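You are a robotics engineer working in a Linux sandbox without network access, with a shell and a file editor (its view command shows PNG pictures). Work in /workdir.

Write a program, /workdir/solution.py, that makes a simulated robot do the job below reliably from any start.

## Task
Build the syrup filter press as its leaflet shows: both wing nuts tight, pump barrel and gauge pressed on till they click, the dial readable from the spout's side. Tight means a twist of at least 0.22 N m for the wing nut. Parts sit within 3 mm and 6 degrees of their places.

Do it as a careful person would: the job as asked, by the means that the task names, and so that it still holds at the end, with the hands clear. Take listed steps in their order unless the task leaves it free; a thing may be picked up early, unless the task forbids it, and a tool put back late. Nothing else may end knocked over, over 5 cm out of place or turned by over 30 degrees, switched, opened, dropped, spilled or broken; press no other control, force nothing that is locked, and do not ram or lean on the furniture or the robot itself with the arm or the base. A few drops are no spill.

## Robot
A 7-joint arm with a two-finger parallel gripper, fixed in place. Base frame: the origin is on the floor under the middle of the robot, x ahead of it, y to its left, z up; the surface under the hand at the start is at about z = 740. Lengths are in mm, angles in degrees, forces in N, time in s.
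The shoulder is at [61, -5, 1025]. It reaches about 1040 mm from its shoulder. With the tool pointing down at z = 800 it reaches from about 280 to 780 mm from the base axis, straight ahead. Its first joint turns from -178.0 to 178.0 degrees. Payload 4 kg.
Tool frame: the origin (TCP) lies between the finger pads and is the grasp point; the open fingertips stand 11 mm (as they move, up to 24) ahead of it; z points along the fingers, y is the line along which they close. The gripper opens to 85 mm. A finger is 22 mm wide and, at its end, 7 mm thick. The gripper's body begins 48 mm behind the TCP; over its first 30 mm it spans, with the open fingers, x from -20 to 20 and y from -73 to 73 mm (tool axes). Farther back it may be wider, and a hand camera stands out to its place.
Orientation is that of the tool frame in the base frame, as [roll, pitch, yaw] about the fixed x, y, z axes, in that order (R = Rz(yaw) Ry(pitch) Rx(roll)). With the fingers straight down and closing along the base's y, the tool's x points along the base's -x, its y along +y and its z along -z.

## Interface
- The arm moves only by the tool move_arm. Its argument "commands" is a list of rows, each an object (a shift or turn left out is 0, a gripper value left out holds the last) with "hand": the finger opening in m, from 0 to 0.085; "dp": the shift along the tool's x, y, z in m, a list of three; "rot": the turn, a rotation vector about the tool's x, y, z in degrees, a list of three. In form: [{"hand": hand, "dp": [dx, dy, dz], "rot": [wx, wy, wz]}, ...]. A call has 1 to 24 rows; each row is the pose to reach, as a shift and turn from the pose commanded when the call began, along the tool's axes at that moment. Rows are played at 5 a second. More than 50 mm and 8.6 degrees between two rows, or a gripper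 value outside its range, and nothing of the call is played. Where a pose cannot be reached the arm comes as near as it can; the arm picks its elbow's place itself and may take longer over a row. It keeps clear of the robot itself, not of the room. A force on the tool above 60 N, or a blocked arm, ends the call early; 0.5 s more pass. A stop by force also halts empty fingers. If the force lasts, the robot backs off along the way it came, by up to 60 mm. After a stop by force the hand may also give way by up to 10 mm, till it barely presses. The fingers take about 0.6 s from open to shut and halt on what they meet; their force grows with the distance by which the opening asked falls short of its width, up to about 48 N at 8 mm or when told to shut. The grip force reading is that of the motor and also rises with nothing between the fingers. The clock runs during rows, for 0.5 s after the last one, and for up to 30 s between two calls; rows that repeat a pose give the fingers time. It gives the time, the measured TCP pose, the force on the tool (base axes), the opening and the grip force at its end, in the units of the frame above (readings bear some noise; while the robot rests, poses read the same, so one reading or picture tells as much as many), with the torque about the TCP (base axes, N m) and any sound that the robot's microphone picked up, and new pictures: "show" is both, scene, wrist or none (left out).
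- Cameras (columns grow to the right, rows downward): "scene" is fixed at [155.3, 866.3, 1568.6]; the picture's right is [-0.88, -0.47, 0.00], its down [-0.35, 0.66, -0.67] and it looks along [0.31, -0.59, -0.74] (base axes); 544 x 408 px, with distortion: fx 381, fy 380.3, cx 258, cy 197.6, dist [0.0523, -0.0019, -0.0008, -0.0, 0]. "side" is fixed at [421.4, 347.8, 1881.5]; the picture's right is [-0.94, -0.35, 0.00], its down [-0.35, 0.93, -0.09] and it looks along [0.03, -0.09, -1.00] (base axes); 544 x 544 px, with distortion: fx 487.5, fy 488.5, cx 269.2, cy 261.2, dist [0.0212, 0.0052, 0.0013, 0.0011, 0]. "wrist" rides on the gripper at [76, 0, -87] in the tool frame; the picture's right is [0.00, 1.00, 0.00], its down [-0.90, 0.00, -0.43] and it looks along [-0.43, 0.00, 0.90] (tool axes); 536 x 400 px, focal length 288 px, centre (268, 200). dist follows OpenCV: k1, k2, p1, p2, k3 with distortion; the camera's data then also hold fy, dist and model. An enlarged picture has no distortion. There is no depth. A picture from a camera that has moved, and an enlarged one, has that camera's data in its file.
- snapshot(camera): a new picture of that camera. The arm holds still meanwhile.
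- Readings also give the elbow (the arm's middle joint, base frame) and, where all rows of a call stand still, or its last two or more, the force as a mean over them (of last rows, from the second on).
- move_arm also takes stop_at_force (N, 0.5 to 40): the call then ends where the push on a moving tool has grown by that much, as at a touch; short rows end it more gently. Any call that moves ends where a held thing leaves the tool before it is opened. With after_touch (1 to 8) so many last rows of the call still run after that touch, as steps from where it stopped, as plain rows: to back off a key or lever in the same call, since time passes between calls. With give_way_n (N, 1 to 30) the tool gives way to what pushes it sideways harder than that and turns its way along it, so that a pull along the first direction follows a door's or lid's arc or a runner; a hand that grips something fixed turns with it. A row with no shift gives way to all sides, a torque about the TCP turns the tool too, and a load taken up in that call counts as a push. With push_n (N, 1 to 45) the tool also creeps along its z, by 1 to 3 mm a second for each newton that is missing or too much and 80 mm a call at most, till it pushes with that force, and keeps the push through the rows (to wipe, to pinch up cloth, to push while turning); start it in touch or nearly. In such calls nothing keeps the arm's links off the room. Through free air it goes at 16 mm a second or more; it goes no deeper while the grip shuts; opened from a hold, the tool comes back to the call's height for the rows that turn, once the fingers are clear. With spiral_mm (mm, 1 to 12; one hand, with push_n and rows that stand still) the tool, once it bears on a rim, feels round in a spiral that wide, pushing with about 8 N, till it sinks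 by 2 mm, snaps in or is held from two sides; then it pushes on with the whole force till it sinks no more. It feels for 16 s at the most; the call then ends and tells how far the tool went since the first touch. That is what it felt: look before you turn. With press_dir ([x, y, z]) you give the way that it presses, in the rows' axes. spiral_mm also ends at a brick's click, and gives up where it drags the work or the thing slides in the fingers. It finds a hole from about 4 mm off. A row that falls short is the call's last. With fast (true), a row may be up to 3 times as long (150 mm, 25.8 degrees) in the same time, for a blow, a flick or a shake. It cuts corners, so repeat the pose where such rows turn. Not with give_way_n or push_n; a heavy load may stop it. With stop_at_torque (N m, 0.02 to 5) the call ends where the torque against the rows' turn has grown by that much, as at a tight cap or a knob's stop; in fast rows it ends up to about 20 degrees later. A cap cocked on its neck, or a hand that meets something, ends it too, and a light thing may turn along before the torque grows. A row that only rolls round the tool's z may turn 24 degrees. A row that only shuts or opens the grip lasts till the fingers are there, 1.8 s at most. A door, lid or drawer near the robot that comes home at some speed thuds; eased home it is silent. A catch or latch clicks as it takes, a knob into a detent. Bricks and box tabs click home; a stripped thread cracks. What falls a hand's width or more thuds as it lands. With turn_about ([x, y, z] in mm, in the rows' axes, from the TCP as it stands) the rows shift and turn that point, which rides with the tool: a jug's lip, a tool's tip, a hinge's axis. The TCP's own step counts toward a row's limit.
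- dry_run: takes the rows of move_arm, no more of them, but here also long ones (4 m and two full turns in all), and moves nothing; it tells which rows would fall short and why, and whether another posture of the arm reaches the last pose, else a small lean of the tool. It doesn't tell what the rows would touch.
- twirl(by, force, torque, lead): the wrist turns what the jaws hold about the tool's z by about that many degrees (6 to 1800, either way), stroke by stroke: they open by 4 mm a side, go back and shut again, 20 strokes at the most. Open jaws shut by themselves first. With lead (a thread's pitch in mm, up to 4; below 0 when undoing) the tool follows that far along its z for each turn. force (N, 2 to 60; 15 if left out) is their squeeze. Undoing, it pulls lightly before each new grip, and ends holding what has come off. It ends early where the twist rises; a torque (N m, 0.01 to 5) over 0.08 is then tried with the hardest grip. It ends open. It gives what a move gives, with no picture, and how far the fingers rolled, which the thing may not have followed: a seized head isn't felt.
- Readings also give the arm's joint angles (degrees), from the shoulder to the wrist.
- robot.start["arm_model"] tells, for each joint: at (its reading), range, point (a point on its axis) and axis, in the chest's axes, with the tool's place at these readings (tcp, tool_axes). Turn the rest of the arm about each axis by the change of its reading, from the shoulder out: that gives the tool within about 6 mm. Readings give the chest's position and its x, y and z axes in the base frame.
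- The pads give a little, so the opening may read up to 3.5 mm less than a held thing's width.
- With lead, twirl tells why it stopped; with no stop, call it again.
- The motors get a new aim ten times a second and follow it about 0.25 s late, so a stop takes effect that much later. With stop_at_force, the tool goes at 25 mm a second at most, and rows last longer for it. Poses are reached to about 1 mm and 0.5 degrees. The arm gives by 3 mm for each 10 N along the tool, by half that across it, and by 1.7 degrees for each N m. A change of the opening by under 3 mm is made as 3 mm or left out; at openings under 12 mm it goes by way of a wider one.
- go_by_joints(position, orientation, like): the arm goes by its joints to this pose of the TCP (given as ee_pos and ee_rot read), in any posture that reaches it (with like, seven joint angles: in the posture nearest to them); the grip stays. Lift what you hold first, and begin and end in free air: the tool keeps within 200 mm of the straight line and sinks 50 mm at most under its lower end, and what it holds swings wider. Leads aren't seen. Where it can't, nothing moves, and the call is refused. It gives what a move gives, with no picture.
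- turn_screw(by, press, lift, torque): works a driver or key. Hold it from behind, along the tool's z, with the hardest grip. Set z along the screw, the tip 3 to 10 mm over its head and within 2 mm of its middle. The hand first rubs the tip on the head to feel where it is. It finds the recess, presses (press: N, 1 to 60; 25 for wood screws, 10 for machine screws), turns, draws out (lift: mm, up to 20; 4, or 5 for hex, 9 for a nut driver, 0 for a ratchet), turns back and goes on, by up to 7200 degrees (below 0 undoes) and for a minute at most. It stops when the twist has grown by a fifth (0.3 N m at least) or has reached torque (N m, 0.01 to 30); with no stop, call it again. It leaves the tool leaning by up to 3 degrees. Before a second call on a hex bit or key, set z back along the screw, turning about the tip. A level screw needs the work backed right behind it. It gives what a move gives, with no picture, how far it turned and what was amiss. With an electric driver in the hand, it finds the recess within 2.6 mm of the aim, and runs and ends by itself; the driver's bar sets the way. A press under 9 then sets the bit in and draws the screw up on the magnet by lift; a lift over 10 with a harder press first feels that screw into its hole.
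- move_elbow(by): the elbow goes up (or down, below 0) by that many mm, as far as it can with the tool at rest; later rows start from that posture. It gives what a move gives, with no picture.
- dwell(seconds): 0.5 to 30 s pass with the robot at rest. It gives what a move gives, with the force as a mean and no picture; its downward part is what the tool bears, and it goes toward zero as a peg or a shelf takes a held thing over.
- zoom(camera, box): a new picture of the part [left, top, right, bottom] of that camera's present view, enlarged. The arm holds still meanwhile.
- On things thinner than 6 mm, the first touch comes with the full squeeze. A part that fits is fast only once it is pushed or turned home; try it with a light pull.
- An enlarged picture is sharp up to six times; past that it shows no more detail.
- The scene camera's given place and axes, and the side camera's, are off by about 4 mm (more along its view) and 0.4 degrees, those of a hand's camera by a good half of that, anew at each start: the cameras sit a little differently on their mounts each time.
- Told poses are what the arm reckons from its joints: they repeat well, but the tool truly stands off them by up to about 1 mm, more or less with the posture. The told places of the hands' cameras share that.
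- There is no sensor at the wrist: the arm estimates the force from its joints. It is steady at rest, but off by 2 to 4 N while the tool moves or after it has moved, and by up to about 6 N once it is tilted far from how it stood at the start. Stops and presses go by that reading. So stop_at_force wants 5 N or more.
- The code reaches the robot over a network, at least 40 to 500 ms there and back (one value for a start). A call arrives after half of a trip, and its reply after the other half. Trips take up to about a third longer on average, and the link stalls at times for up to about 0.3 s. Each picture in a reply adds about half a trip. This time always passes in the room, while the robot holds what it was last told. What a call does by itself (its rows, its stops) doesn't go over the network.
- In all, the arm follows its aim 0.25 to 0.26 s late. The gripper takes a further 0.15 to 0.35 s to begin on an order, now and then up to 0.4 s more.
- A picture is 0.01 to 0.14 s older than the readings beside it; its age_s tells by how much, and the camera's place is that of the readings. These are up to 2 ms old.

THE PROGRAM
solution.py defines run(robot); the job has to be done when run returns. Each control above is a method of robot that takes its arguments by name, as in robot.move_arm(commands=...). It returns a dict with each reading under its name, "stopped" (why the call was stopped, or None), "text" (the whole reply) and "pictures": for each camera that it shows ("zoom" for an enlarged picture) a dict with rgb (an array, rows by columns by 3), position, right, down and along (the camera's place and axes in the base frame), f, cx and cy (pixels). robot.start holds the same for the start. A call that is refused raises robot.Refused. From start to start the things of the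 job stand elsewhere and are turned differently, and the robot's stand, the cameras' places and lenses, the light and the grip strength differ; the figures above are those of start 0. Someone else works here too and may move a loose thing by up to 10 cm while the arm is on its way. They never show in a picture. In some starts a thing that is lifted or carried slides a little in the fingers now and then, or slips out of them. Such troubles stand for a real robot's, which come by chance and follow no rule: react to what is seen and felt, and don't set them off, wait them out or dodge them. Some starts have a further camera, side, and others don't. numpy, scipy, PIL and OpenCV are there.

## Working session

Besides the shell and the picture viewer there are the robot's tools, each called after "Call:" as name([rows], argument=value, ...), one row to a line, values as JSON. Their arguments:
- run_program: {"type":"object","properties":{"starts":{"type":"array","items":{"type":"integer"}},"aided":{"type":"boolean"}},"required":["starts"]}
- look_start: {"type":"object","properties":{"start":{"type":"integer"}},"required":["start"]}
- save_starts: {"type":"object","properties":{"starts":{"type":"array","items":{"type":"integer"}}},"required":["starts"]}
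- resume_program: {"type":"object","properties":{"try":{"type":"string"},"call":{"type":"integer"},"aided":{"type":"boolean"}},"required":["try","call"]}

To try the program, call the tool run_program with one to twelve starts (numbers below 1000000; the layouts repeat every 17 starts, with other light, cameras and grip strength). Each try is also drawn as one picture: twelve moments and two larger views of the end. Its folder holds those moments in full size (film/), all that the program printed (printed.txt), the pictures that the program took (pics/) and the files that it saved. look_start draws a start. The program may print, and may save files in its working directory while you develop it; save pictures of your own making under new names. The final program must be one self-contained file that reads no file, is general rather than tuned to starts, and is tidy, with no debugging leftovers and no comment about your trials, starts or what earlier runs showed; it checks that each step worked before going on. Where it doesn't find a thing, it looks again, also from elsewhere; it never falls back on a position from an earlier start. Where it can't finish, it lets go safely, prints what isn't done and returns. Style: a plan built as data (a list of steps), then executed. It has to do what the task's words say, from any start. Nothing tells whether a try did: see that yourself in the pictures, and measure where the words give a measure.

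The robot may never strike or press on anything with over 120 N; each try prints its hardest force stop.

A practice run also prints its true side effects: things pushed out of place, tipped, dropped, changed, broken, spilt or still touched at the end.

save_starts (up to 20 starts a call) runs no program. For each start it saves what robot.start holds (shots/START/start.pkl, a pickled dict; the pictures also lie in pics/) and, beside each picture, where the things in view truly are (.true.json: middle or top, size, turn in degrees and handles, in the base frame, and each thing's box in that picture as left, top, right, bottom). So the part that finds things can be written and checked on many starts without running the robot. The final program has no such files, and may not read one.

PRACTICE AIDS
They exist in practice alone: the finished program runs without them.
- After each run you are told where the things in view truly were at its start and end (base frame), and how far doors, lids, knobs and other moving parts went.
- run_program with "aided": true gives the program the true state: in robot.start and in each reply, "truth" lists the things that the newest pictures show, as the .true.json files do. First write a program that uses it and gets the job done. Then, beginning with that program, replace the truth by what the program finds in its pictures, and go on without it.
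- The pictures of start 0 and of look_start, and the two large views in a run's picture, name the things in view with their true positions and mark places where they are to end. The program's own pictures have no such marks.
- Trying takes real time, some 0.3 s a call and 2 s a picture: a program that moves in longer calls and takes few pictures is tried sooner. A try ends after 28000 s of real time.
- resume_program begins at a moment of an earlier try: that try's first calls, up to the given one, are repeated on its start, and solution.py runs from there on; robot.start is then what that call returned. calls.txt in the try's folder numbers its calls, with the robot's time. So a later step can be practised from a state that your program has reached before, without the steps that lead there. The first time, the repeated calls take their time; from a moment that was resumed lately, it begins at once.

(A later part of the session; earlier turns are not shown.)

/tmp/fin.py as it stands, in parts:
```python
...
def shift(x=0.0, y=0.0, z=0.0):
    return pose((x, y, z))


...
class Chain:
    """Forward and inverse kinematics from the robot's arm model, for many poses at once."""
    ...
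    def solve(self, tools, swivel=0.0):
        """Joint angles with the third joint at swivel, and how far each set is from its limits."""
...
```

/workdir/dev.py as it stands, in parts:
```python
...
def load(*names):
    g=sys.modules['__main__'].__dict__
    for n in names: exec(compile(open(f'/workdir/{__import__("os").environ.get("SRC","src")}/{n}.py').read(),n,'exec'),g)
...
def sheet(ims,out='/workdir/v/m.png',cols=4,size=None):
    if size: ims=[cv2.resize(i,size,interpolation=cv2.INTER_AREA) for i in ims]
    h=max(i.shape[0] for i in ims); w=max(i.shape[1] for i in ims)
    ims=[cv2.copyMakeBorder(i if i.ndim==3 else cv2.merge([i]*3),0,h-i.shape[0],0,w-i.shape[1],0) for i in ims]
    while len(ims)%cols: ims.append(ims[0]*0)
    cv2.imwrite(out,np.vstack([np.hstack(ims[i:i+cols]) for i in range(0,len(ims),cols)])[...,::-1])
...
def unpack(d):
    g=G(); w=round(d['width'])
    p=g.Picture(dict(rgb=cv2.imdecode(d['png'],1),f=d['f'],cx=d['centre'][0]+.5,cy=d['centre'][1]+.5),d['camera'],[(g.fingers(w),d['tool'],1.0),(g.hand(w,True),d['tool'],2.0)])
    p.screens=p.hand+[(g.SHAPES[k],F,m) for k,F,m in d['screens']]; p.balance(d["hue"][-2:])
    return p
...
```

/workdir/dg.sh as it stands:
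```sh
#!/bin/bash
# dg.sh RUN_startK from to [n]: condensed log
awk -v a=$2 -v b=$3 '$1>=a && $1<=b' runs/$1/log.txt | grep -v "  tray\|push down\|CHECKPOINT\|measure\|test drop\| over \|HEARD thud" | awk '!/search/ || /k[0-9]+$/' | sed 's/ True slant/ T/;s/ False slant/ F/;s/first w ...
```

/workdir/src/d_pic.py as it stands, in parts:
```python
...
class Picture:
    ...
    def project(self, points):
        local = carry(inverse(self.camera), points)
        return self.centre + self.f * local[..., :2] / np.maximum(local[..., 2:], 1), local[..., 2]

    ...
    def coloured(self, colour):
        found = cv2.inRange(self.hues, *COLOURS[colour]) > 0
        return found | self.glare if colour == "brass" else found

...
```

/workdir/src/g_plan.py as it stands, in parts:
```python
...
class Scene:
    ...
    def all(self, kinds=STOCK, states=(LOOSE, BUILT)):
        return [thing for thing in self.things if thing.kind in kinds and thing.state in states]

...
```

```bash
cd /workdir; ./dg.sh 025_start88 860 1330 70; ./dg.sh 025_start81 930 1420 50
```

```text
  866 at grip None [0.4 -0.3 0.8] [0.1 0.8 1.8] room 0.21
  868 gripped 37.20 39.40 [1.7 -1.0 3.5]
  869 held nut 0.78 [-2.1 0.3 1.7] [0.7 -0.0 -0.5] k103
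  893 search nut 0.62 [73.7 592.6 768.5] 179.50 k104 k105
  899 search nut 0.64 [73.4 592.2 767.1] 178.96 k106 k107
  899 push nut [-0.7 0.7 0.0] 60 from [91.7 573.5 783.0] slant 0.00
  920 pushed None [0.1 -0.1 -0.4] [1.4 1.2 1.0]
  933 search nut 0.60 [33.2 635.9 767.8] 179.49 k108 k109
  933 push nut [0.8 -0.6 0.0] 60 from [12.6 652.1 783.0] slant 0.00
  958 pushed None [-0.2 -0.1 -0.1] [1.6 -0.2 1.2]
  969   gone nut 0.58 [80.3 598.7 769.5]
  972 search nut 0.63 [76.9 595.0 767.6] 179.50 k110 k111
  972 push nut [-0.8 0.5 0.0] 20 from [99.0 580.9 783.0] slant 0.00
  994 pushed None [-0.3 -0.4 -0.4] [1.6 -0.2 1.6]
 1007 search nut 0.67 [62.4 604.6 767.8] 179.18 k112 k113
 1007 push nut [-0.6 0.8 0.0] 30 from [77.6 582.9 783.0] slant 0.00
 1019 pushed None [0.0 -0.1 -0.2] [1.8 -0.9 -0.2]
 1032 search nut 0.69 [44.3 628.4 768.4] 178.96 k114 k115
 1032 push nut [-0.8 0.6 0.0] 60 from [64.5 611.3 783.0] slant 0.00
 1045 pushed None [-0.1 -0.4 -0.1] [2.4 1.5 1.6]
 1058 search nut 0.64 [0.1 667.6 767.7] 179.22 k116 k117
 1058 push nut [-0.6 0.8 0.0] 60 from [15.0 645.8 783.0] slant 0.00
 1072 pushed None [-0.2 0.0 -0.3] [-0.1 0.2 0.9]
 1083   gone nut 0.28 [-33.8 717.2 769.6]
 1086 search nut 0.57 [-52.3 727.2 747.3] 68.39 k118 k119
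 1086 push nut [-0.7 -0.7 0.0] 30 from [-29.1 745.0 777.9] slant 15.00
 1105 pushed TOUCH [3.2 3.9 -0.1] [2.5 -0.9 1.7]
 1118 search nut 0.34 [-66.4 708.0 751.9] 66.12 k120 k121
 1118 grip nut 38 T 0.00 [-1.9 18.6 27.3]
 1129 push nut [-0.9 -0.4 0.0] 15 from [-54.1 716.7 781.7] slant 30.00
 1145 pushed None [-0.5 0.1 0.3] [2.0 1.1 1.4]
 1162 search nut 0.34 [-82.0 700.9 753.2] 84.48 k123 k124
 1162 grip nut 11 F 0.00 [-10.7 27.1 8.3]
 1167 push nut [-0.9 -0.5 0.0] 15 from [-58.7 716.4 776.0] slant 0.00
 1177 pushed None [-0.0 0.5 0.8] [2.9 0.0 3.4]
 1194 search nut 0.73 [-93.8 696.2 747.8] 90.11 k126 k127
 1212 grip nut 38 T 10.00 [-5.2 14.7 19.8]
 1219 at grip None [0.5 0.0 -0.5] [1.6 -1.9 -0.6] room -0.28
 1221 gripped 37.50 39.70 [1.1 -0.5 1.5]
 1224 held nut 0.63 [-2.6 0.2 1.8] [2.3 0.3 -1.0] k130
 1235 held nut 0.76 [-0.6 -0.1 0.6] [1.0 -1.0 0.8] k131
 1241 down None [0.3 0.6 -4.2] [1.2 -0.4 1.8] slant 60.19
 1244 TROUBLE the nut does not stay in its place
 1258   gone nut 0.43 [75.3 667.6 755.9]
 1261 search nut 0.69 [79.4 661.4 744.9] 0.77 k132 k133
 1266 grip nut 38 T 0.06 [0.0 -0.1 28.8]
 1272 at grip None [-0.1 -0.2 -0.3] [2.2 -0.6 0.9] room 5.03
 1274 gripped 38.00 40.30 [2.5 -0.4 0.8]
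 1275 held nut 0.76 [-1.2 -0.1 2.2] [0.0 0.3 -0.0] k136
 1285 held nut 0.81 [0.8 -0.0 -1.3] [0.0 -0.0 -0.1] k138
 1292 slide TOUCH [-0.1 0.2 6.2] [1.9 -1.6 -0.3]
 1299 search nut 0.55 [399.9 556.7 867.4] 0.55 k139 k140
 1308 straddle None [0.3 -0.3 -0.2] -2.50
  937 search nut 0.00 [536.6 93.4 761.8] 122.04 k97 k98
  957 search nut 0.00 [580.4 81.0 754.9] 53.05 k99 k100
  990 stock s101 []
 1004   gone nut 0.05 [516.3 -280.5 759.6]
 1009 search nut 0.01 [525.2 -281.8 751.7] 53.37 k102 k103
 1027 search nut 0.00 [527.3 -282.0 750.7] 54.36 k104 k105
 1047 search nut 0.00 [552.9 -332.2 756.1] 53.10 k106 k107
 1084 stock s108 ['nut']
 1101   gone nut 0.09 [705.2 416.2 761.6]
 1105 search nut 0.59 [699.4 481.1 747.4] 88.48 k109 k110
 1112 search nut 0.64 [699.1 480.7 747.8] 89.70 k111 k112
 1118 grip nut 23 F 20.00 [6.3 16.9 11.4]
 1126 at grip None [0.2 -0.5 -0.1] [-0.8 -2.1 3.6] room 0.57
 1127 gripped 22.90 40.20 [-2.0 0.1 3.3]
 1129 held nut 0.77 [-0.6 -1.7 0.5] [-0.6 0.3 0.2] k115
 1137 held nut 0.80 [-0.6 0.1 0.6] [-0.3 -1.7 0.3] k116
 1142 down None [0.2 -0.3 -1.8] [-1.6 -2.0 4.9] slant 21.90
 1150 search nut 0.59 [471.5 400.4 755.4] 89.62 k117 k118
 1162 grip nut 38 T 10.00 [-5.2 14.6 19.7]
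 1169 at grip None [0.4 -0.3 0.6] [0.2 -0.7 1.2] room 0.20
 1171 gripped 37.70 46.20 [0.0 -1.3 3.7]
 1173 held nut 0.73 [-2.1 0.3 2.7] [1.6 -0.7 0.1] k121
 1190 held nut 0.69 [0.4 -0.2 -0.3] [-0.1 0.9 -0.0] k122
 1194 down None [0.4 0.5 131.7] [0.2 0.2 0.0] slant 60.76
 1205   gone nut 0.11 [402.2 240.6 885.8]
 1210 search nut 0.62 [416.8 151.8 748.6] 80.51 k123 k124
 1221 search nut 0.69 [417.2 151.7 747.6] 79.38 k125 k126
 1230 grip nut 11 F 20.00 [-5.5 27.0 10.4]
 1238 at grip None [0.3 -0.5 -1.5] [-0.2 -0.8 6.9] room 7.79
 1239 gripped 11.10 36.70 [-1.0 1.5 5.3]
 1241 held nut 0.74 [-3.2 -2.7 0.8] [0.9 -2.8 -2.8] k129
 1249 held nut 0.81 [0.4 0.0 -0.4] [-0.4 -0.4 -0.9] k130
 1254 down TOUCH [-0.7 0.0 -1.9] [-1.9 -1.0 1.9] slant 20.00
 1261 search nut 0.53 [476.4 339.1 753.6] 89.98 k131 k132
 1274 grip nut 38 T 10.00 [-5.3 14.4 19.5]
 1281 at grip None [-0.2 0.4 0.3] [-0.8 -0.5 1.5] room -0.04
 1283 gripped 37.70 46.30 [0.0 -0.4 3.8]
 1284 held nut 0.74 [-1.7 0.5 2.9] [1.9 3.1 -0.9] k135
 1294 held nut 0.74 [0.1 0.0 -0.1] [0.5 0.1 0.2] k136
 1300 down TOUCH [-0.0 0.4 -2.7] [-3.8 -1.3 1.6] slant 57.03
 1310   gone nut 0.54 [478.0 422.4 757.4]
 1314 search nut 0.69 [477.9 414.7 744.8] 1.61 k137 k138
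 1319 grip nut 38 T 0.13 [-0.0 0.1 28.8]
 1326 at grip None [-0.1 0.4 0.2] [-0.7 -1.3 1.4] room 5.13
 1328 gripped 38.10 47.20 [-0.8 -0.9 1.7]
 1329 held nut 0.75 [-1.4 0.3 2.1] [-0.0 -0.1 -0.1] k141
 1336 held nut 0.79 [0.4 -0.0 -0.6] [0.3 -0.2 0.2] k143
 1343 slide TOUCH [0.3 -1.1 6.0] [-0.9 -1.3 3.2]
 1350 search nut 0.72 [468.0 186.4 868.7] 0.63 k144 k145
 1360 straddle None [0.2 0.4 -0.1] 67.10
```

```bash
cd /workdir; grep " down " runs/0[12]*/log.txt | grep -v "push down" | awk '{s=$0; gsub(/[\[\]]/,""); if ($7>3 || $7<-6.5 || $5^2+$6^2>9) print s}' | cut -c1-130 | tail -30; awk '$1>=1171 && $1<=1206' runs/025_start81/log.txt | cut -c1-150; awk '$2>1171 && $2<1200' runs/025_start81/calls.txt | tr '\n' ';'; python3 - <<'EOF'
from dev import *
load('a_base','b_shapes','c_kin')
st=pickle.load(open('runs/025_start81/cp_9.pkl','rb')); ch=Chain.__new__(Chain); ch.__dict__=st['chain']
print(ch.low,ch.high,ch.points)
for n in (121,122):
    d=pickle.load(open('runs/025_start81/k%03d.pkl'%n,'rb')); T=d['tool']; print(T[:3,3],T[:3,2],T[:3,0],ch.solve(T),ch.solve(shift(z=-131)@T), T[:3,3]-310*T[:3,2])
EOF
```

```text
runs/012_start5/log.txt:637.2 down stopped in row 4: the force on the tool changed by as much as was asked; the commanded pose now
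runs/016_start19/log.txt: 1230 down TOUCH [0.3 -0.2 3.4] [-0.6 0.1 0.4] slant 1.10
runs/017_start23/log.txt: 1334 down TOUCH [0.2 0.5 3.6] [0.3 -0.2 0.5] slant 3.31
runs/018_start34/log.txt:  886 down None [-0.4 -0.5 103.4] [0.2 -1.3 2.0] slant 60.48
runs/021_start47/log.txt: 1860 down None [0.4 -1.3 110.9] [0.4 2.8 3.2] slant 59.97
runs/021_start47/log.txt: 2636 down TOUCH [0.2 0.4 4.1] [-1.3 1.7 2.5] slant 49.60
runs/021_start50/log.txt: 1041 down TOUCH [-0.1 -0.3 3.3] [-0.9 -1.4 -1.6] slant 0.36
runs/021_start50/log.txt: 1638 down TOUCH [0.9 -0.1 9.1] [-3.2 -1.3 1.9] slant 24.60
runs/023_start70/log.txt: 1656 down TOUCH [-0.1 -0.0 8.5] [-0.7 1.9 3.6] slant 25.03
runs/025_start81/log.txt: 1194 down None [0.4 0.5 131.7] [0.2 0.2 0.0] slant 60.76
runs/025_start85/log.txt: 1032 down None [5.4 5.7 81.8] [1.9 1.5 -1.3] slant 61.15
 1171 gripped 37.70 46.20 [0.0 -1.3 3.7]
 1173 held nut 0.73 [-2.1 0.3 2.7] [1.6 -0.7 0.1] k121
 1190 held nut 0.69 [0.4 -0.2 -0.3] [-0.1 0.9 -0.0] k122
 1194 down None [0.4 0.5 131.7] [0.2 0.2 0.0] slant 60.76
 1195    HEARD thud
 1205   gone nut 0.11 [402.2 240.6 885.8]
 1205 search nut 0.60 [415.0 151.7 754.6] 86.09
607 1171.2 s move_arm;608 1172.8 s move_arm;609 1172.9 s zoom;610 1176.3 s move_arm;611 1188.2 s go_by_joints;612 1189.9 s move_arm;613 1190.0 s zoom;614 1191.3 s move_arm;615 1192.8 s move_arm;616 1193.8 s move_arm;617 1195.1 s move_arm;618 1196.3 s move_arm;619 1197.8 s move_arm;[-175. -126. -175.    2. -175.    0. -175.] [175. 126. 175. 145. 175. 117. 175.] [[  60.     -0.12  896.4 ]
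 [  63.8    -3.93 1024.8 ]
 [ 104.71   27.46 1228.9 ]
 [ 136.63   67.75 1432.9 ]
 [ 276.99  221.49 1420.1 ]
 [ 350.52  297.46 1413.6 ]
 [ 350.12  297.76 1246.1 ]]
[476.2 419.4 804.4] [-0.04 -0.16 -0.99] [ 0.26  0.95 -0.17] (array([[47.41, 57.62,  0.  , 58.97,  4.6 , 72.02, 25.46]]), array([44.98])) (array([[47.41, 68.85,  0.  , 60.23,  5.07, 59.58, 24.31]]), array([57.15])) [ 489.93  469.24 1110.06]
[388.7 241.1 908.8] [ 0.86 -0.14 -0.49] [ 0.46 -0.2   0.87] (array([[  77.53,   34.92,    0.  ,  135.65,   87.81,   60.77, -176.12]]), array([-1.12])) (array([[ 77.55,  60.12,   0.  , 133.22, 100.26,  62.4 , 158.02]]), array([11.78])) [ 121.62  285.3  1059.84]
```

```bash
cd /workdir; cat > /tmp/t14.py <<'EOF'
import os,sys; os.chdir('/workdir'); sys.path.insert(0,'/workdir')
from dev import *
load('a_base','b_shapes','c_kin','d_pic','e_find','g_plan')
ims=[]
for run,S,P in (('025_start81',(1,2,3,101),(697,492,749)),('025_start81',(1,2,3),(608,355,757)),('025_start83',(1,2,3),(266,719,749)),('025_start85',(1,2,3),(576,612,755))):
    row=[]
    for s in S:
        d=pickle.load(open('runs/%s/s%03d.pkl'%(run,s),'rb'))
        for q in d['pics']:
            p=unpack(q); px,z=p.project(np.array(P,float))
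            if z>0 and np.all(px>10) and np.all(px<p.size-10):
                im=cv2.getRectSubPix(p.rgb,(64,64),tuple(map(float,px))); m=cv2.getRectSubPix(np.uint8(p.coloured('brass'))*255,(64,64),tuple(map(float,px)))
                im=cv2.resize(np.vstack([im,cv2.merge([m]*3)]),None,fx=2.2,fy=2.2,interpolation=cv2.INTER_CUBIC); cv2.putText(im,'%s s%d'%(run[-2:],s),(2,12),0,.45,(0,0,255),1); row.append(im)
    row=row[:9]; ims+=row+[row[0]*0]*(9-len(row))
sheet(ims,cols=9)
EOF
python3 /tmp/t14.py; for s in 81 83 85; do echo "## $s"; grep "search nut" runs/025_start$s/log.txt | awk '$1<130' | uniq | cut -c1-60; done
```

```text
## 81
   29 search nut 0.08 [366.2 459.5 756.4] 59.90
   82 search nut 0.02 [727.0 -169.7 755.4] 53.37
  119 search nut 0.60 [607.2 356.0 747.2] 2.36
  119 search nut 0.04 [929.5 -384.9 761.8] 118.49
## 83
   26 search nut 0.47 [284.1 576.1 746.0] 3.97
   26 search nut 0.07 [93.1 445.0 753.1] 51.86
   80 search nut 0.15 [548.5 -48.5 742.0] 1.36
  119 search nut 0.15 [561.7 -7.9 780.2] 116.54
## 85
   30 search nut 0.14 [677.9 387.1 756.6] 50.47
   86 search nut 0.64 [561.5 405.2 743.0] 3.16
   86 search nut 0.13 [652.2 182.7 760.2] 94.79
  119 search nut 0.08 [658.9 177.5 760.9] 86.07
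```

View /workdir/v/m.png

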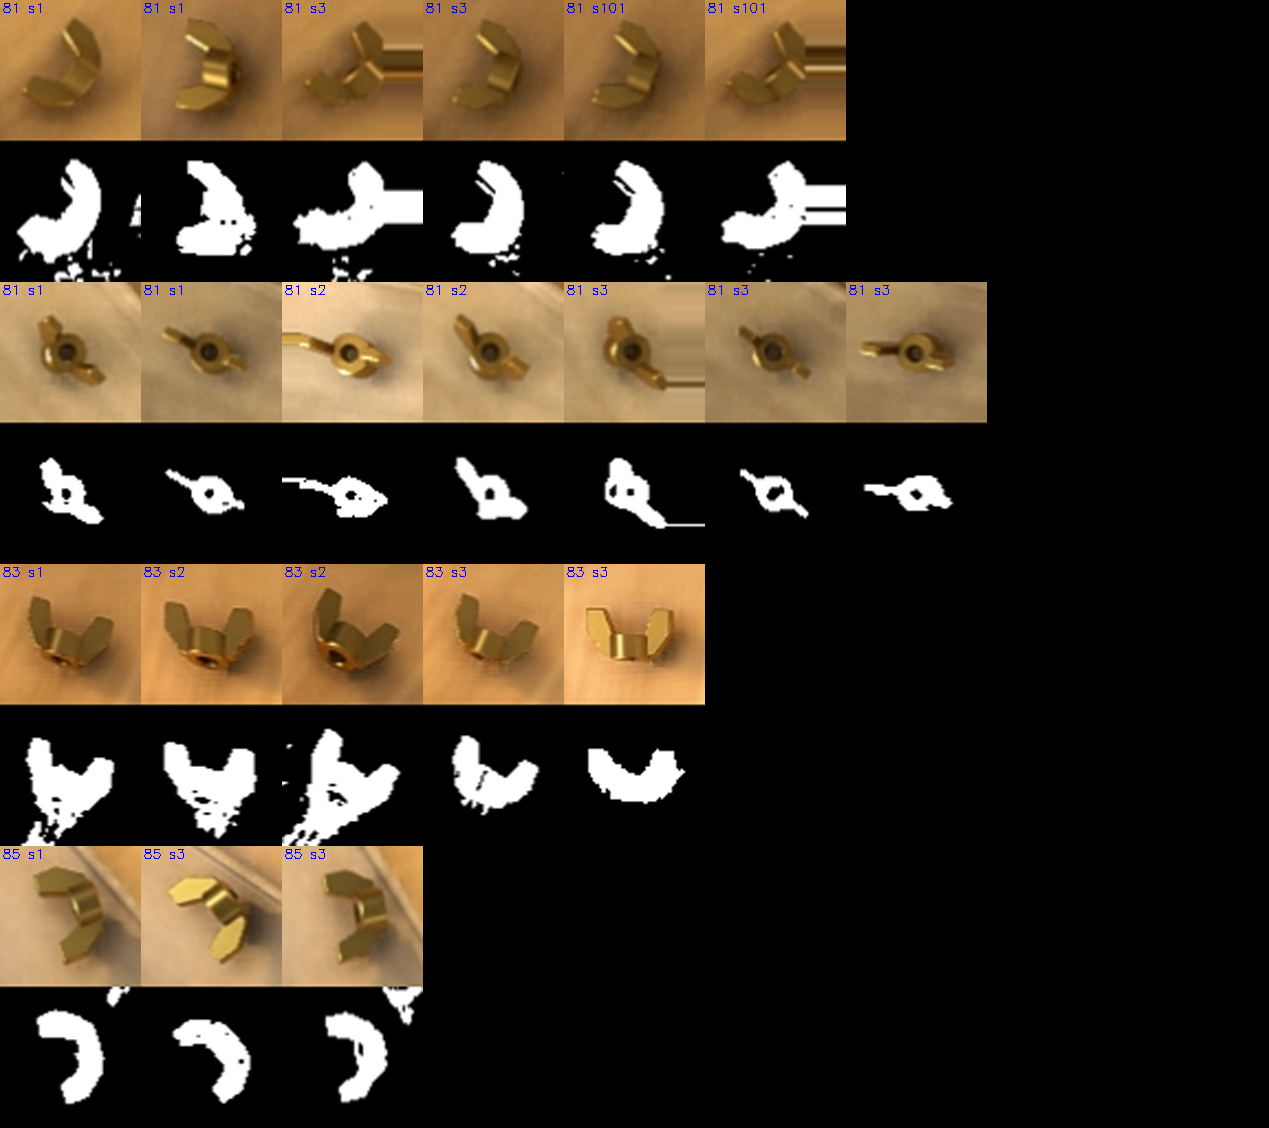

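```bash
cd /workdir && ls && wc -l src/*.py && cat build.sh final.sh && cat /tmp/t14.py
```

```text
blob.py
blob_.py
build.sh
cal.pkl
dev.py
dg.sh
e1.py
e2.py
e3.py
e4.py
e5.py
e6.py
final.sh
fits.pkl
kin0.py
kv.py
lg.sh
lib0.py
mont.py
pics
prof.py
res.sh
runs
shots
solution.py
src
src_old1
src_old2
src_old3
src_old4
src_old5
src_old6
start0
sub.py
t1.py
t_b.py
t_c.py
t_cal.py
t_close.py
t_col.py
t_col2.py
t_cp.py
t_d.py
t_dbg.py
t_dbg2.py
t_dbg3.py
t_drop.py
t_find.py
t_fit.py
t_g.py
t_gk.py
t_gs.py
t_held.py
t_k.py
t_m.py
t_near.py
t_plan.py
t_shape.py
t_slip.py
t_spot.py
t_sum.py
t_top.py
t_view.py
tab.py
v
x_dev.py
x_drop.py
x_exp.py
    96 src/a_base.py
   252 src/b_shapes.py
    58 src/c_kin.py
   182 src/d_pic.py
   202 src/e_find.py
   112 src/f_arm.py
   438 src/g_plan.py
   329 src/h_hand.py
   303 src/i_build.py
  1972 total
#!/bin/bash
# usage: build.sh [extra files]
cd /workdir; cat src/*.py "$@" > solution.py; python3 -c "import ast;ast.parse(open('solution.py').read())"
#!/bin/bash
cd /workdir; cat src/*.py | grep -vE '^\s*(log|keep|keep_all|dev_start|checkpoint)\(' > ${1:-solution.py}; python3 -c "import ast;ast.parse(open('${1:-solution.py}').read())"
import os,sys; os.chdir('/workdir'); sys.path.insert(0,'/workdir')
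from dev import *
load('a_base','b_shapes','c_kin','d_pic','e_find','g_plan')
ims=[]
for run,S,P in (('025_start81',(1,2,3,101),(697,492,749)),('025_start81',(1,2,3),(608,355,757)),('025_start83',(1,2,3),(266,719,749)),('025_start85',(1,2,3),(576,612,755))):
    row=[]
    for s in S:
        d=pickle.load(open('runs/%s/s%03d.pkl'%(run,s),'rb'))
        for q in d['pics']:
            p=unpack(q); px,z=p.project(np.array(P,float))
            if z>0 and np.all(px>10) and np.all(px<p.size-10):
                im=cv2.getRectSubPix(p.rgb,(64,64),tuple(map(float,px))); m=cv2.getRectSubPix(np.uint8(p.coloured('brass'))*255,(64,64),tuple(map(float,px)))
                im=cv2.resize(np.vstack([im,cv2.merge([m]*3)]),None,fx=2.2,fy=2.2,interpolation=cv2.INTER_CUBIC); cv2.putText(im,'%s s%d'%(run[-2:],s),(2,12),0,.45,(0,0,255),1); row.append(im)
    row=row[:9]; ims+=row+[row[0]*0]*(9-len(row))
sheet(ims,cols=9)
```

```bash
cd /workdir && cat src/a_base.py src/b_shapes.py
```

```text
"""Builds the syrup filter press: finds the parts with the hand camera, then works through PLAN."""
from dataclasses import dataclass, field
from functools import cache

import cv2
import numpy as np
from scipy.spatial import ConvexHull, KDTree
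from scipy.spatial.transform import Rotation

# Lengths are in mm and angles in degrees. A pose is a 4 x 4 matrix in the base frame.

UP = np.array([0.0, 0.0, 1.0])
TABLE = 740.0


class Trouble(Exception):
    """A step did not work out; it may be tried again."""


# ---------------------------------------------------------------- poses

def pose(place=(0, 0, 0), turn=None):
    result = np.eye(4)
    result[:3, 3] = place
    if turn is not None:
        result[:3, :3] = turn
    return result


def shift(x=0.0, y=0.0, z=0.0):
    return pose((x, y, z))


def spin(x=0.0, y=0.0, z=0.0):
    """A turn by a rotation vector."""
    return pose(turn=Rotation.from_rotvec([x, y, z], degrees=True).as_matrix())


def inverse(frame):
    return pose(-frame[:3, :3].T @ frame[:3, 3], frame[:3, :3].T)


def carry(frame, points):
    return np.asarray(points, float) @ frame[:3, :3].T + frame[:3, 3]


def turn_of(frame):
    return Rotation.from_matrix(frame[:3, :3]).as_rotvec(degrees=True)


def heading(vector):
    return np.degrees(np.arctan2(vector[1], vector[0]))


def angle(a, b):
    return np.degrees(np.arccos(np.clip(unit(a) @ unit(b), -1, 1)))


def wrap(degrees):
    return (degrees + 180) % 360 - 180


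def length(vector):
    return np.sqrt(np.einsum("...i,...i", vector, vector))


def unit(vector):
    return np.asarray(vector, float) / np.maximum(length(vector), 1e-9)[..., None]


def between(a, b, share):
    """The pose at that share of the way from a to b."""
    turn = spin(*share * turn_of(inverse(a) @ b))
    return pose(a[:3, 3] + share * (b[:3, 3] - a[:3, 3]), (a @ turn)[:3, :3])


def apart(a, b):
    """The distance and the angle between two poses."""
    return length((a - b)[:3, 3]), length(turn_of(inverse(a) @ b))


def levelled(frame):
    return pose(frame[:3, 3]) @ spin(z=heading(frame[:3, 0]))


def downward(place, yaw, lean=0.0):
    """A tool pose with the camera's side toward yaw; a lean above 0 raises that side."""
    return pose(place) @ spin(z=yaw) @ spin(y=-lean) @ spin(x=180)


MAP_CORNER, MAP_SIZE = np.array([-300, -800]), (1400, 1900)


def cells(points):
    """Where points lie in a map of the table with one cell for each square millimetre."""
    return np.clip(np.rint(points[..., :2]).astype(np.int32) - MAP_CORNER, 0, np.array(MAP_SIZE) - 1)


# ---------------------------------------------------------------- shapes

def ring(radius, z, at=(0, 0), count=None):
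    turns = np.linspace(0, 2 * np.pi, count or int(np.clip(4 * radius, 20, 56)), endpoint=False)
    return np.c_[at[0] + radius * np.cos(turns), at[1] + radius * np.sin(turns), np.full(len(turns), z)]


def block(xs, ys, zs):
    return np.array([(x, y, z) for x in xs for y in ys for z in zs], float)


def turned(profile, at=(0, 0)):
    """Corners of a round body from its (radius, z) profile."""
    count = len(ring(max(radius for radius, _ in profile), 0))
    return np.vstack([ring(radius, z, at, count) for radius, z in profile])


def rounded(corners, radius):
    """Corners of a body that is grown by the radius all round."""
    latitudes = np.radians(range(-90, 91, 30))
    ball = np.vstack([ring(radius * np.cos(latitude), radius * np.sin(latitude), count=12) for latitude in latitudes])
    points = (corners[:, None] + ball).reshape(-1, 3)
    return points[ConvexHull(points).vertices]


def spread_along(a, b, spacing):
    count = max(1, round(length(b - a) / spacing))
    return a + (np.arange(count)[:, None] + 0.5) / count * (b - a)


class Solid:
    """A convex body of one colour."""

    def __init__(self, colour, corners):
        self.colour, self.corners = colour, np.asarray(corners, float)
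        self.hull = ConvexHull(self.corners)
        self.planes = np.unique(self.hull.equations.round(4), axis=0)
        self.hull_points = np.vstack([self.corners, self.scatter(int(self.hull.area / 1000) + 1)[0]])

    def edges(self, spacing):
        """Rows of: a point on an edge, the edge's direction, and the normals of its two faces."""
        normals = self.hull.equations[:, :3]
        for face, (corners, neighbours) in enumerate(zip(self.hull.simplices, self.hull.neighbors)):
            for opposite, other in enumerate(neighbours):
                if other > face and normals[face] @ normals[other] < 0.99999:
                    a, b = self.corners[np.delete(corners, opposite)]
                    for point in spread_along(a, b, spacing):
                        yield np.r_[point, unit(b - a), normals[face], normals[other]]

    def skin(self, spacing):
        """Points all over the surface."""
        found = []
        for a, b, c in self.corners[self.hull.simplices]:
            count = int(max(length(b - a), length(c - a), length(c - b)) / spacing) + 1
            u, v = np.mgrid[:count + 1, :count + 1].reshape(2, -1, 1) / count
            found.append((a + u * (b - a) + v * (c - a))[(u + v)[:, 0] < 1.001])
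        found = np.vstack(found)
        return found[np.unique(np.round(found / spacing * 1.5), axis=0, return_index=True)[1]]

    def scatter(self, count):
        """Evenly scattered points on the surface, and their normals."""
        a, b, c = self.corners[self.hull.simplices.T]
        areas = np.cumsum(length(np.cross(b - a, c - a)))
        faces = np.searchsorted(areas, (np.arange(count) + 0.5) / count * areas[-1])
        u, v = (np.arange(count) * np.array([[0.7549], [0.5698]]) % 1)[..., None]
        points = a[faces] + np.sqrt(u) * ((1 - v) * (b - a)[faces] + v * (c - a)[faces])
        return points, self.hull.equations[faces, :3]

    def hides(self, eye, points, slack):
        """Which of the points lie behind this body (grown by slack) as seen from the eye."""
        start = self.planes[:, :3] @ eye + self.planes[:, 3] - slack
        rate = (points - eye) @ self.planes[:, :3].T + 1e-9
        crossing = -start / rate
        enter = np.where(rate < 0, crossing, 0).max(1)
        return enter < np.where(rate > 0, crossing, 1).min(1).clip(max=1)

    def tops(self, frame, places):
        """The height of this body's top over each place, or 0 beside it."""
        planes = self.planes @ inverse(frame)
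        rise = planes[:, 2] + 1e-7
        levels = -(places @ planes[:, :2].T + planes[:, 3]) / rise
        top = levels[..., rise > 0].min(-1)
        return np.where(top >= levels[..., rise < 0].max(-1), top, 0)


class Shape:
    """Convex bodies, with marks on their level faces: (colour, closed outline, +1 on top or -1 below)."""

    def __init__(self, solids, marks=(), spacing=1.5):
        self.solids, self.marks = [Solid(*solid) for solid in solids], marks
        rows = [row for solid in self.solids for row in solid.edges(spacing)]
        for _, outline, side in marks:
            for a, b in zip(outline, np.roll(outline, 1, 0)):
                rows += [np.r_[point, unit(b - a), side * UP, side * UP] for point in spread_along(a, b, spacing)]
        self.edges = np.array(rows).reshape(-1, 4, 3)
        facing = (self.edges[:, 2] * self.edges[:, 3]).sum(1)
        self.sharp = (facing < 0.85) | (facing > 0.999999)
        self.corners = np.vstack([solid.corners for solid in self.solids])
        self.unlike_wood = any(solid.colour not in (None, "wood", "brass", "steel") for solid in self.solids)
        self.middle = (self.corners.min(0) + self.corners.max(0)) / 2
        self.radius = length(self.corners - self.middle).max()

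    @cache
    def skin(self, spacing):
        return np.vstack([solid.skin(spacing) for solid in self.solids])

    @cache
    def patches(self):
        """For each colour: points on the faces of that colour, and their normals scaled by the area around them."""
        found, total = {}, sum(solid.hull.area for solid in self.solids)
        for solid in self.solids:
            count = int(60 + (400 + self.radius ** 2 / 25) * solid.hull.area / total)
            points, normals = solid.scatter(count)
            colours = np.full(count, solid.colour)
            for colour, outline, side in self.marks:
                rim = ConvexHull(outline[:, :2]).equations
                inside = (points[:, :2] @ rim[:, :2].T + rim[:, 2]).max(1) < 0
                colours = np.where(inside & (np.abs(points[:, 2] - outline[0, 2]) < 0.01), colour, colours)
            for point, normal, colour in zip(points, normals, colours):
                if colour and not self.hides(point + 0.6 * normal, point[None] + 0.5 * normal, 0)[0]:
                    found.setdefault(str(colour), []).append([point, normal * solid.hull.area / count])
        return {colour: np.float32(rows).transpose(1, 0, 2) for colour, rows in found.items()}

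    def hides(self, eye, points, slack):
        return np.any([solid.hides(eye, points, slack) for solid in self.solids], axis=0)

    def outline(self, eye):
        """Points and directions of the edges that show from the eye, and how plainly: creases less than outlines."""
        points, directions = self.edges[:, 0], self.edges[:, 1]
        faces = np.einsum("nij,nj->ni", self.edges[:, 2:], unit(eye - points))
        shown = (faces.max(1) > 0) & (self.sharp | (faces.min(1) <= 0))
        shown[shown] = ~self.hides(eye, points[shown], -0.15)
        crease = (faces.min(1) > 0) & (np.abs(faces[:, 0] - faces[:, 1]) > 1e-6)
        return points[shown], directions[shown], np.where(crease, 0.4, 1.0)[shown]


def joined(members):
    """One shape from several, each given with its frame."""
    solids = [(solid.colour, carry(frame, solid.corners)) for shape, frame in members for solid in shape.solids]
    marks = [(colour, carry(frame, outline), side) for shape, frame in members for colour, outline, side in shape.marks]
    return Shape(solids, marks, spacing=2.5)


# Each part's frame has its origin under its middle and z up, as it sits in the finished press.
# The stand's x points to the spout's end, and the spout is on its -y side.
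ROD_X, ROD_TOP, BLOCK_TOP = 66.0, 138.0, 50.0
GAUGE_X, PUMP_X = 23.0, -21.0
PLATE_WIDTH = 58.0
NEEDLE = 225.0  # where the gauge's needle points when the dial reads from -y
THICKNESS = {"pad": 5.0, "frame": 12.0, "waffle": 12.0, "head": 15.0}


def plate(kind, colour, solids=(), window=None):
    top = THICKNESS[kind]
    marks = []
    for z, side in ((top, 1), (0, -1)):
        marks += [(None, ring(5, z, (x, 0)), side) for x in (-ROD_X, ROD_X)]
        if window:
            marks.append((None, block(*window, [z])[[0, 1, 3, 2]], side))
    return Shape([(colour, block((-77.5, 77.5), (-29, 29), (0, top))), *solids], marks, 2.5)


def wing(side):
    profile = [(7, 1), (11.5, 2), (19, 12.1), (19, 23), (11.2, 23), (6.5, 11)]
    return [(side * x, y, z) for x, z in profile for y in (-2.25, 2.25)]


def tent_half(foot):
    """One half of the leaflet, which stands like a tent."""
    return [(x, y + layer, z) for x in (-210, 210) for y, z in ((foot, 0), (56, 265)) for layer in (-0.5, 0.5)]


def tray(depth, posts):
    """A tray with two rails across it, and posts given as (radius, top, x)."""
    walls = [block((-170, 170), (side * 124, side * 130), (0, depth)) for side in (-1, 1)]
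    walls += [block((side * 164, side * 170), (-130, 130), (0, depth)) for side in (-1, 1)]
    rails = [block((-163, 163), (y - 4, y + 4), (6, 18)) for y in (-97, 13)]
    posts = [turned([(radius, 6), (radius, top)], (x, 88)) for radius, top, x in posts]
    return Shape([("wood", corners) for corners in [block((-169, 169), (-129, 129), (0, 6)), *walls, *rails, *posts]],
                 spacing=5.0)


SHAPES = {
    "pad tray": tray(18, [(3.5, 18, 19), (3.5, 18, 109)]),
    "plate tray": tray(20, [(3.5, 18, -114), (18, 31, 75)]),
    "leaflet": Shape([("paper", tent_half(-96)), (None, tent_half(96))], spacing=5.0),
    "stand": Shape([("green", rounded(block((-85.8, 85.8), (-50.8, 50.8), (4, 10)), 4)),
                    ("green", block((-77.3, 77.3), (-28.6, 28.6), (14, BLOCK_TOP))),
                    *[(None, turned([(4, BLOCK_TOP), (4, ROD_TOP - 1.5), (3, ROD_TOP)], (x, 0)))
                      for x in (-ROD_X, ROD_X)],
                    ("brass", carry(shift(45, 0, 35) @ spin(x=90), turned([(4, 29), (4, 49)])))], spacing=2.5),
    "pad": plate("pad", "white"),
    "frame": plate("frame", "grey", window=((-49, 49), (-20, 20))),
    "waffle": plate("waffle", "black"),
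    "head": plate("head", "green", [("brass", turned([(3.85, 15), (3.85, 25.5), (2.8, 27.3)], (GAUGE_X, 0))),
                                    ("brass", turned([(6.85, 15), (6.85, 24.6), (5.55, 26.4)], (PUMP_X, 0)))]),
    "nut": Shape([("brass", turned([(9, 0), (9, 11)])), ("brass", wing(1)), ("brass", wing(-1))],
                 [(None, ring(4.4, 11), 1), (None, ring(4.4, 0), -1)], 1.0),
    "gauge": Shape([("brass", turned([(8, 0), (8, 13)])), ("grey", turned([(16, 13), (16, 13.2)])),
                    ("steel", turned([(16, 13.2), (18, 15.4), (18, 27.6), (17, 28.7)]))],
                   [("dial", ring(15.9, 28.7), 1), (None, ring(1.5, 28.7, count=48), 1), (None, ring(4.4, 0), -1)]),
    "barrel": Shape([("brass", turned([(17, 0), (17, 13)])), ("steel", turned([(16.6, 13), (16.6, 78.6)]))],
                    [("grey", ring(16.6, 78.6), 1), (None, ring(14.2, 80), 1), ("black", ring(12.5, 78.6), 1),
                     (None, ring(7, 0), -1)]),
    "plunger": Shape([("pale", turned([(12, 0), (12, 10)])), (None, turned([(4, 10), (4, 78)])),
                      ("pale", turned([(12, 51), (12, 61)])),
                      ("red", turned([(10, 78), (13.5, 80), (15, 83), (15, 95), (13.5, 100.5), (10, 104)]))]),
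}


def fingertip(width):
    """How far the fingertips stand ahead of the TCP at this opening."""
    return np.sqrt(57 ** 2 - (width / 2 - 6) ** 2) - 32.7


def finger_pair(width, profile, layer):
    """Two mirrored bodies from an (x, z) profile at the fingertip, between two distances from the gripping face."""
    return [(None, [(end * x, side * (width / 2 + y), fingertip(width) + z)
                    for x, z in profile for end in (-1, 1) for y in layer]) for side in (-1, 1)]


def pad_profile(margin=0.0):
    turns = np.radians(np.linspace(0, 90, 7))
    return [(11 + margin, -37.5), *zip(6 + margin + 5 * np.cos(turns), 5 * np.sin(turns) - 5)]


def finger_pads(width):
    """The two finger pads, rubber and backing, in the tool frame."""
    rubber, backing = (finger_pair(width, pad_profile(), layer) for layer in ((0, 1.5), (1.5, 6.6)))
    return Shape(rubber + backing, spacing=1.0)


@cache
def fingers(width, stroke=0.0, margin=0.0):
    """The room that the fingers need to close to this width from stroke further out, with a margin sideways."""
    return Shape(finger_pair(width, pad_profile(margin), (0, stroke / 2 + 7 + margin))
                 + finger_pair(width, [(8 + margin, -38), (8 + margin, -7)], (0, stroke / 2 + 14 + margin)), spacing=50)


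@cache
def hand(width, near=False):
    """Behind the fingers: their links and the gripper's body, and unless near is set, the camera and the wrist."""
    half, tip = width / 2, fingertip(width)
    links = [(half, tip - 38), (half + 15, tip - 33), (half + 32, tip - 45), (64 + width / 8.5, tip - 82),
             (64 + width / 8.5, -100), (10, -100), (10, -70)]
    bodies = [[(x, side * y, z) for x in (-19.5, 19.5) for y, z in links] for side in (-1, 1)]
    bodies += [block((-20, 20), (-45, 45), (-100, -53 if near else -48)), turned([(38, -135), (38, -97)]),
               block((-57, -20), (-20, 20), (-114, -77)), block((63, 101), (-15, 15), (-135, -75)),
               block((0, 80), (-47, 47), (-162, -133)), turned([(46, -360), (46, -135)])]
    return Shape([(None, corners) for corners in (bodies[:3] if near else bodies)], spacing=50)
```

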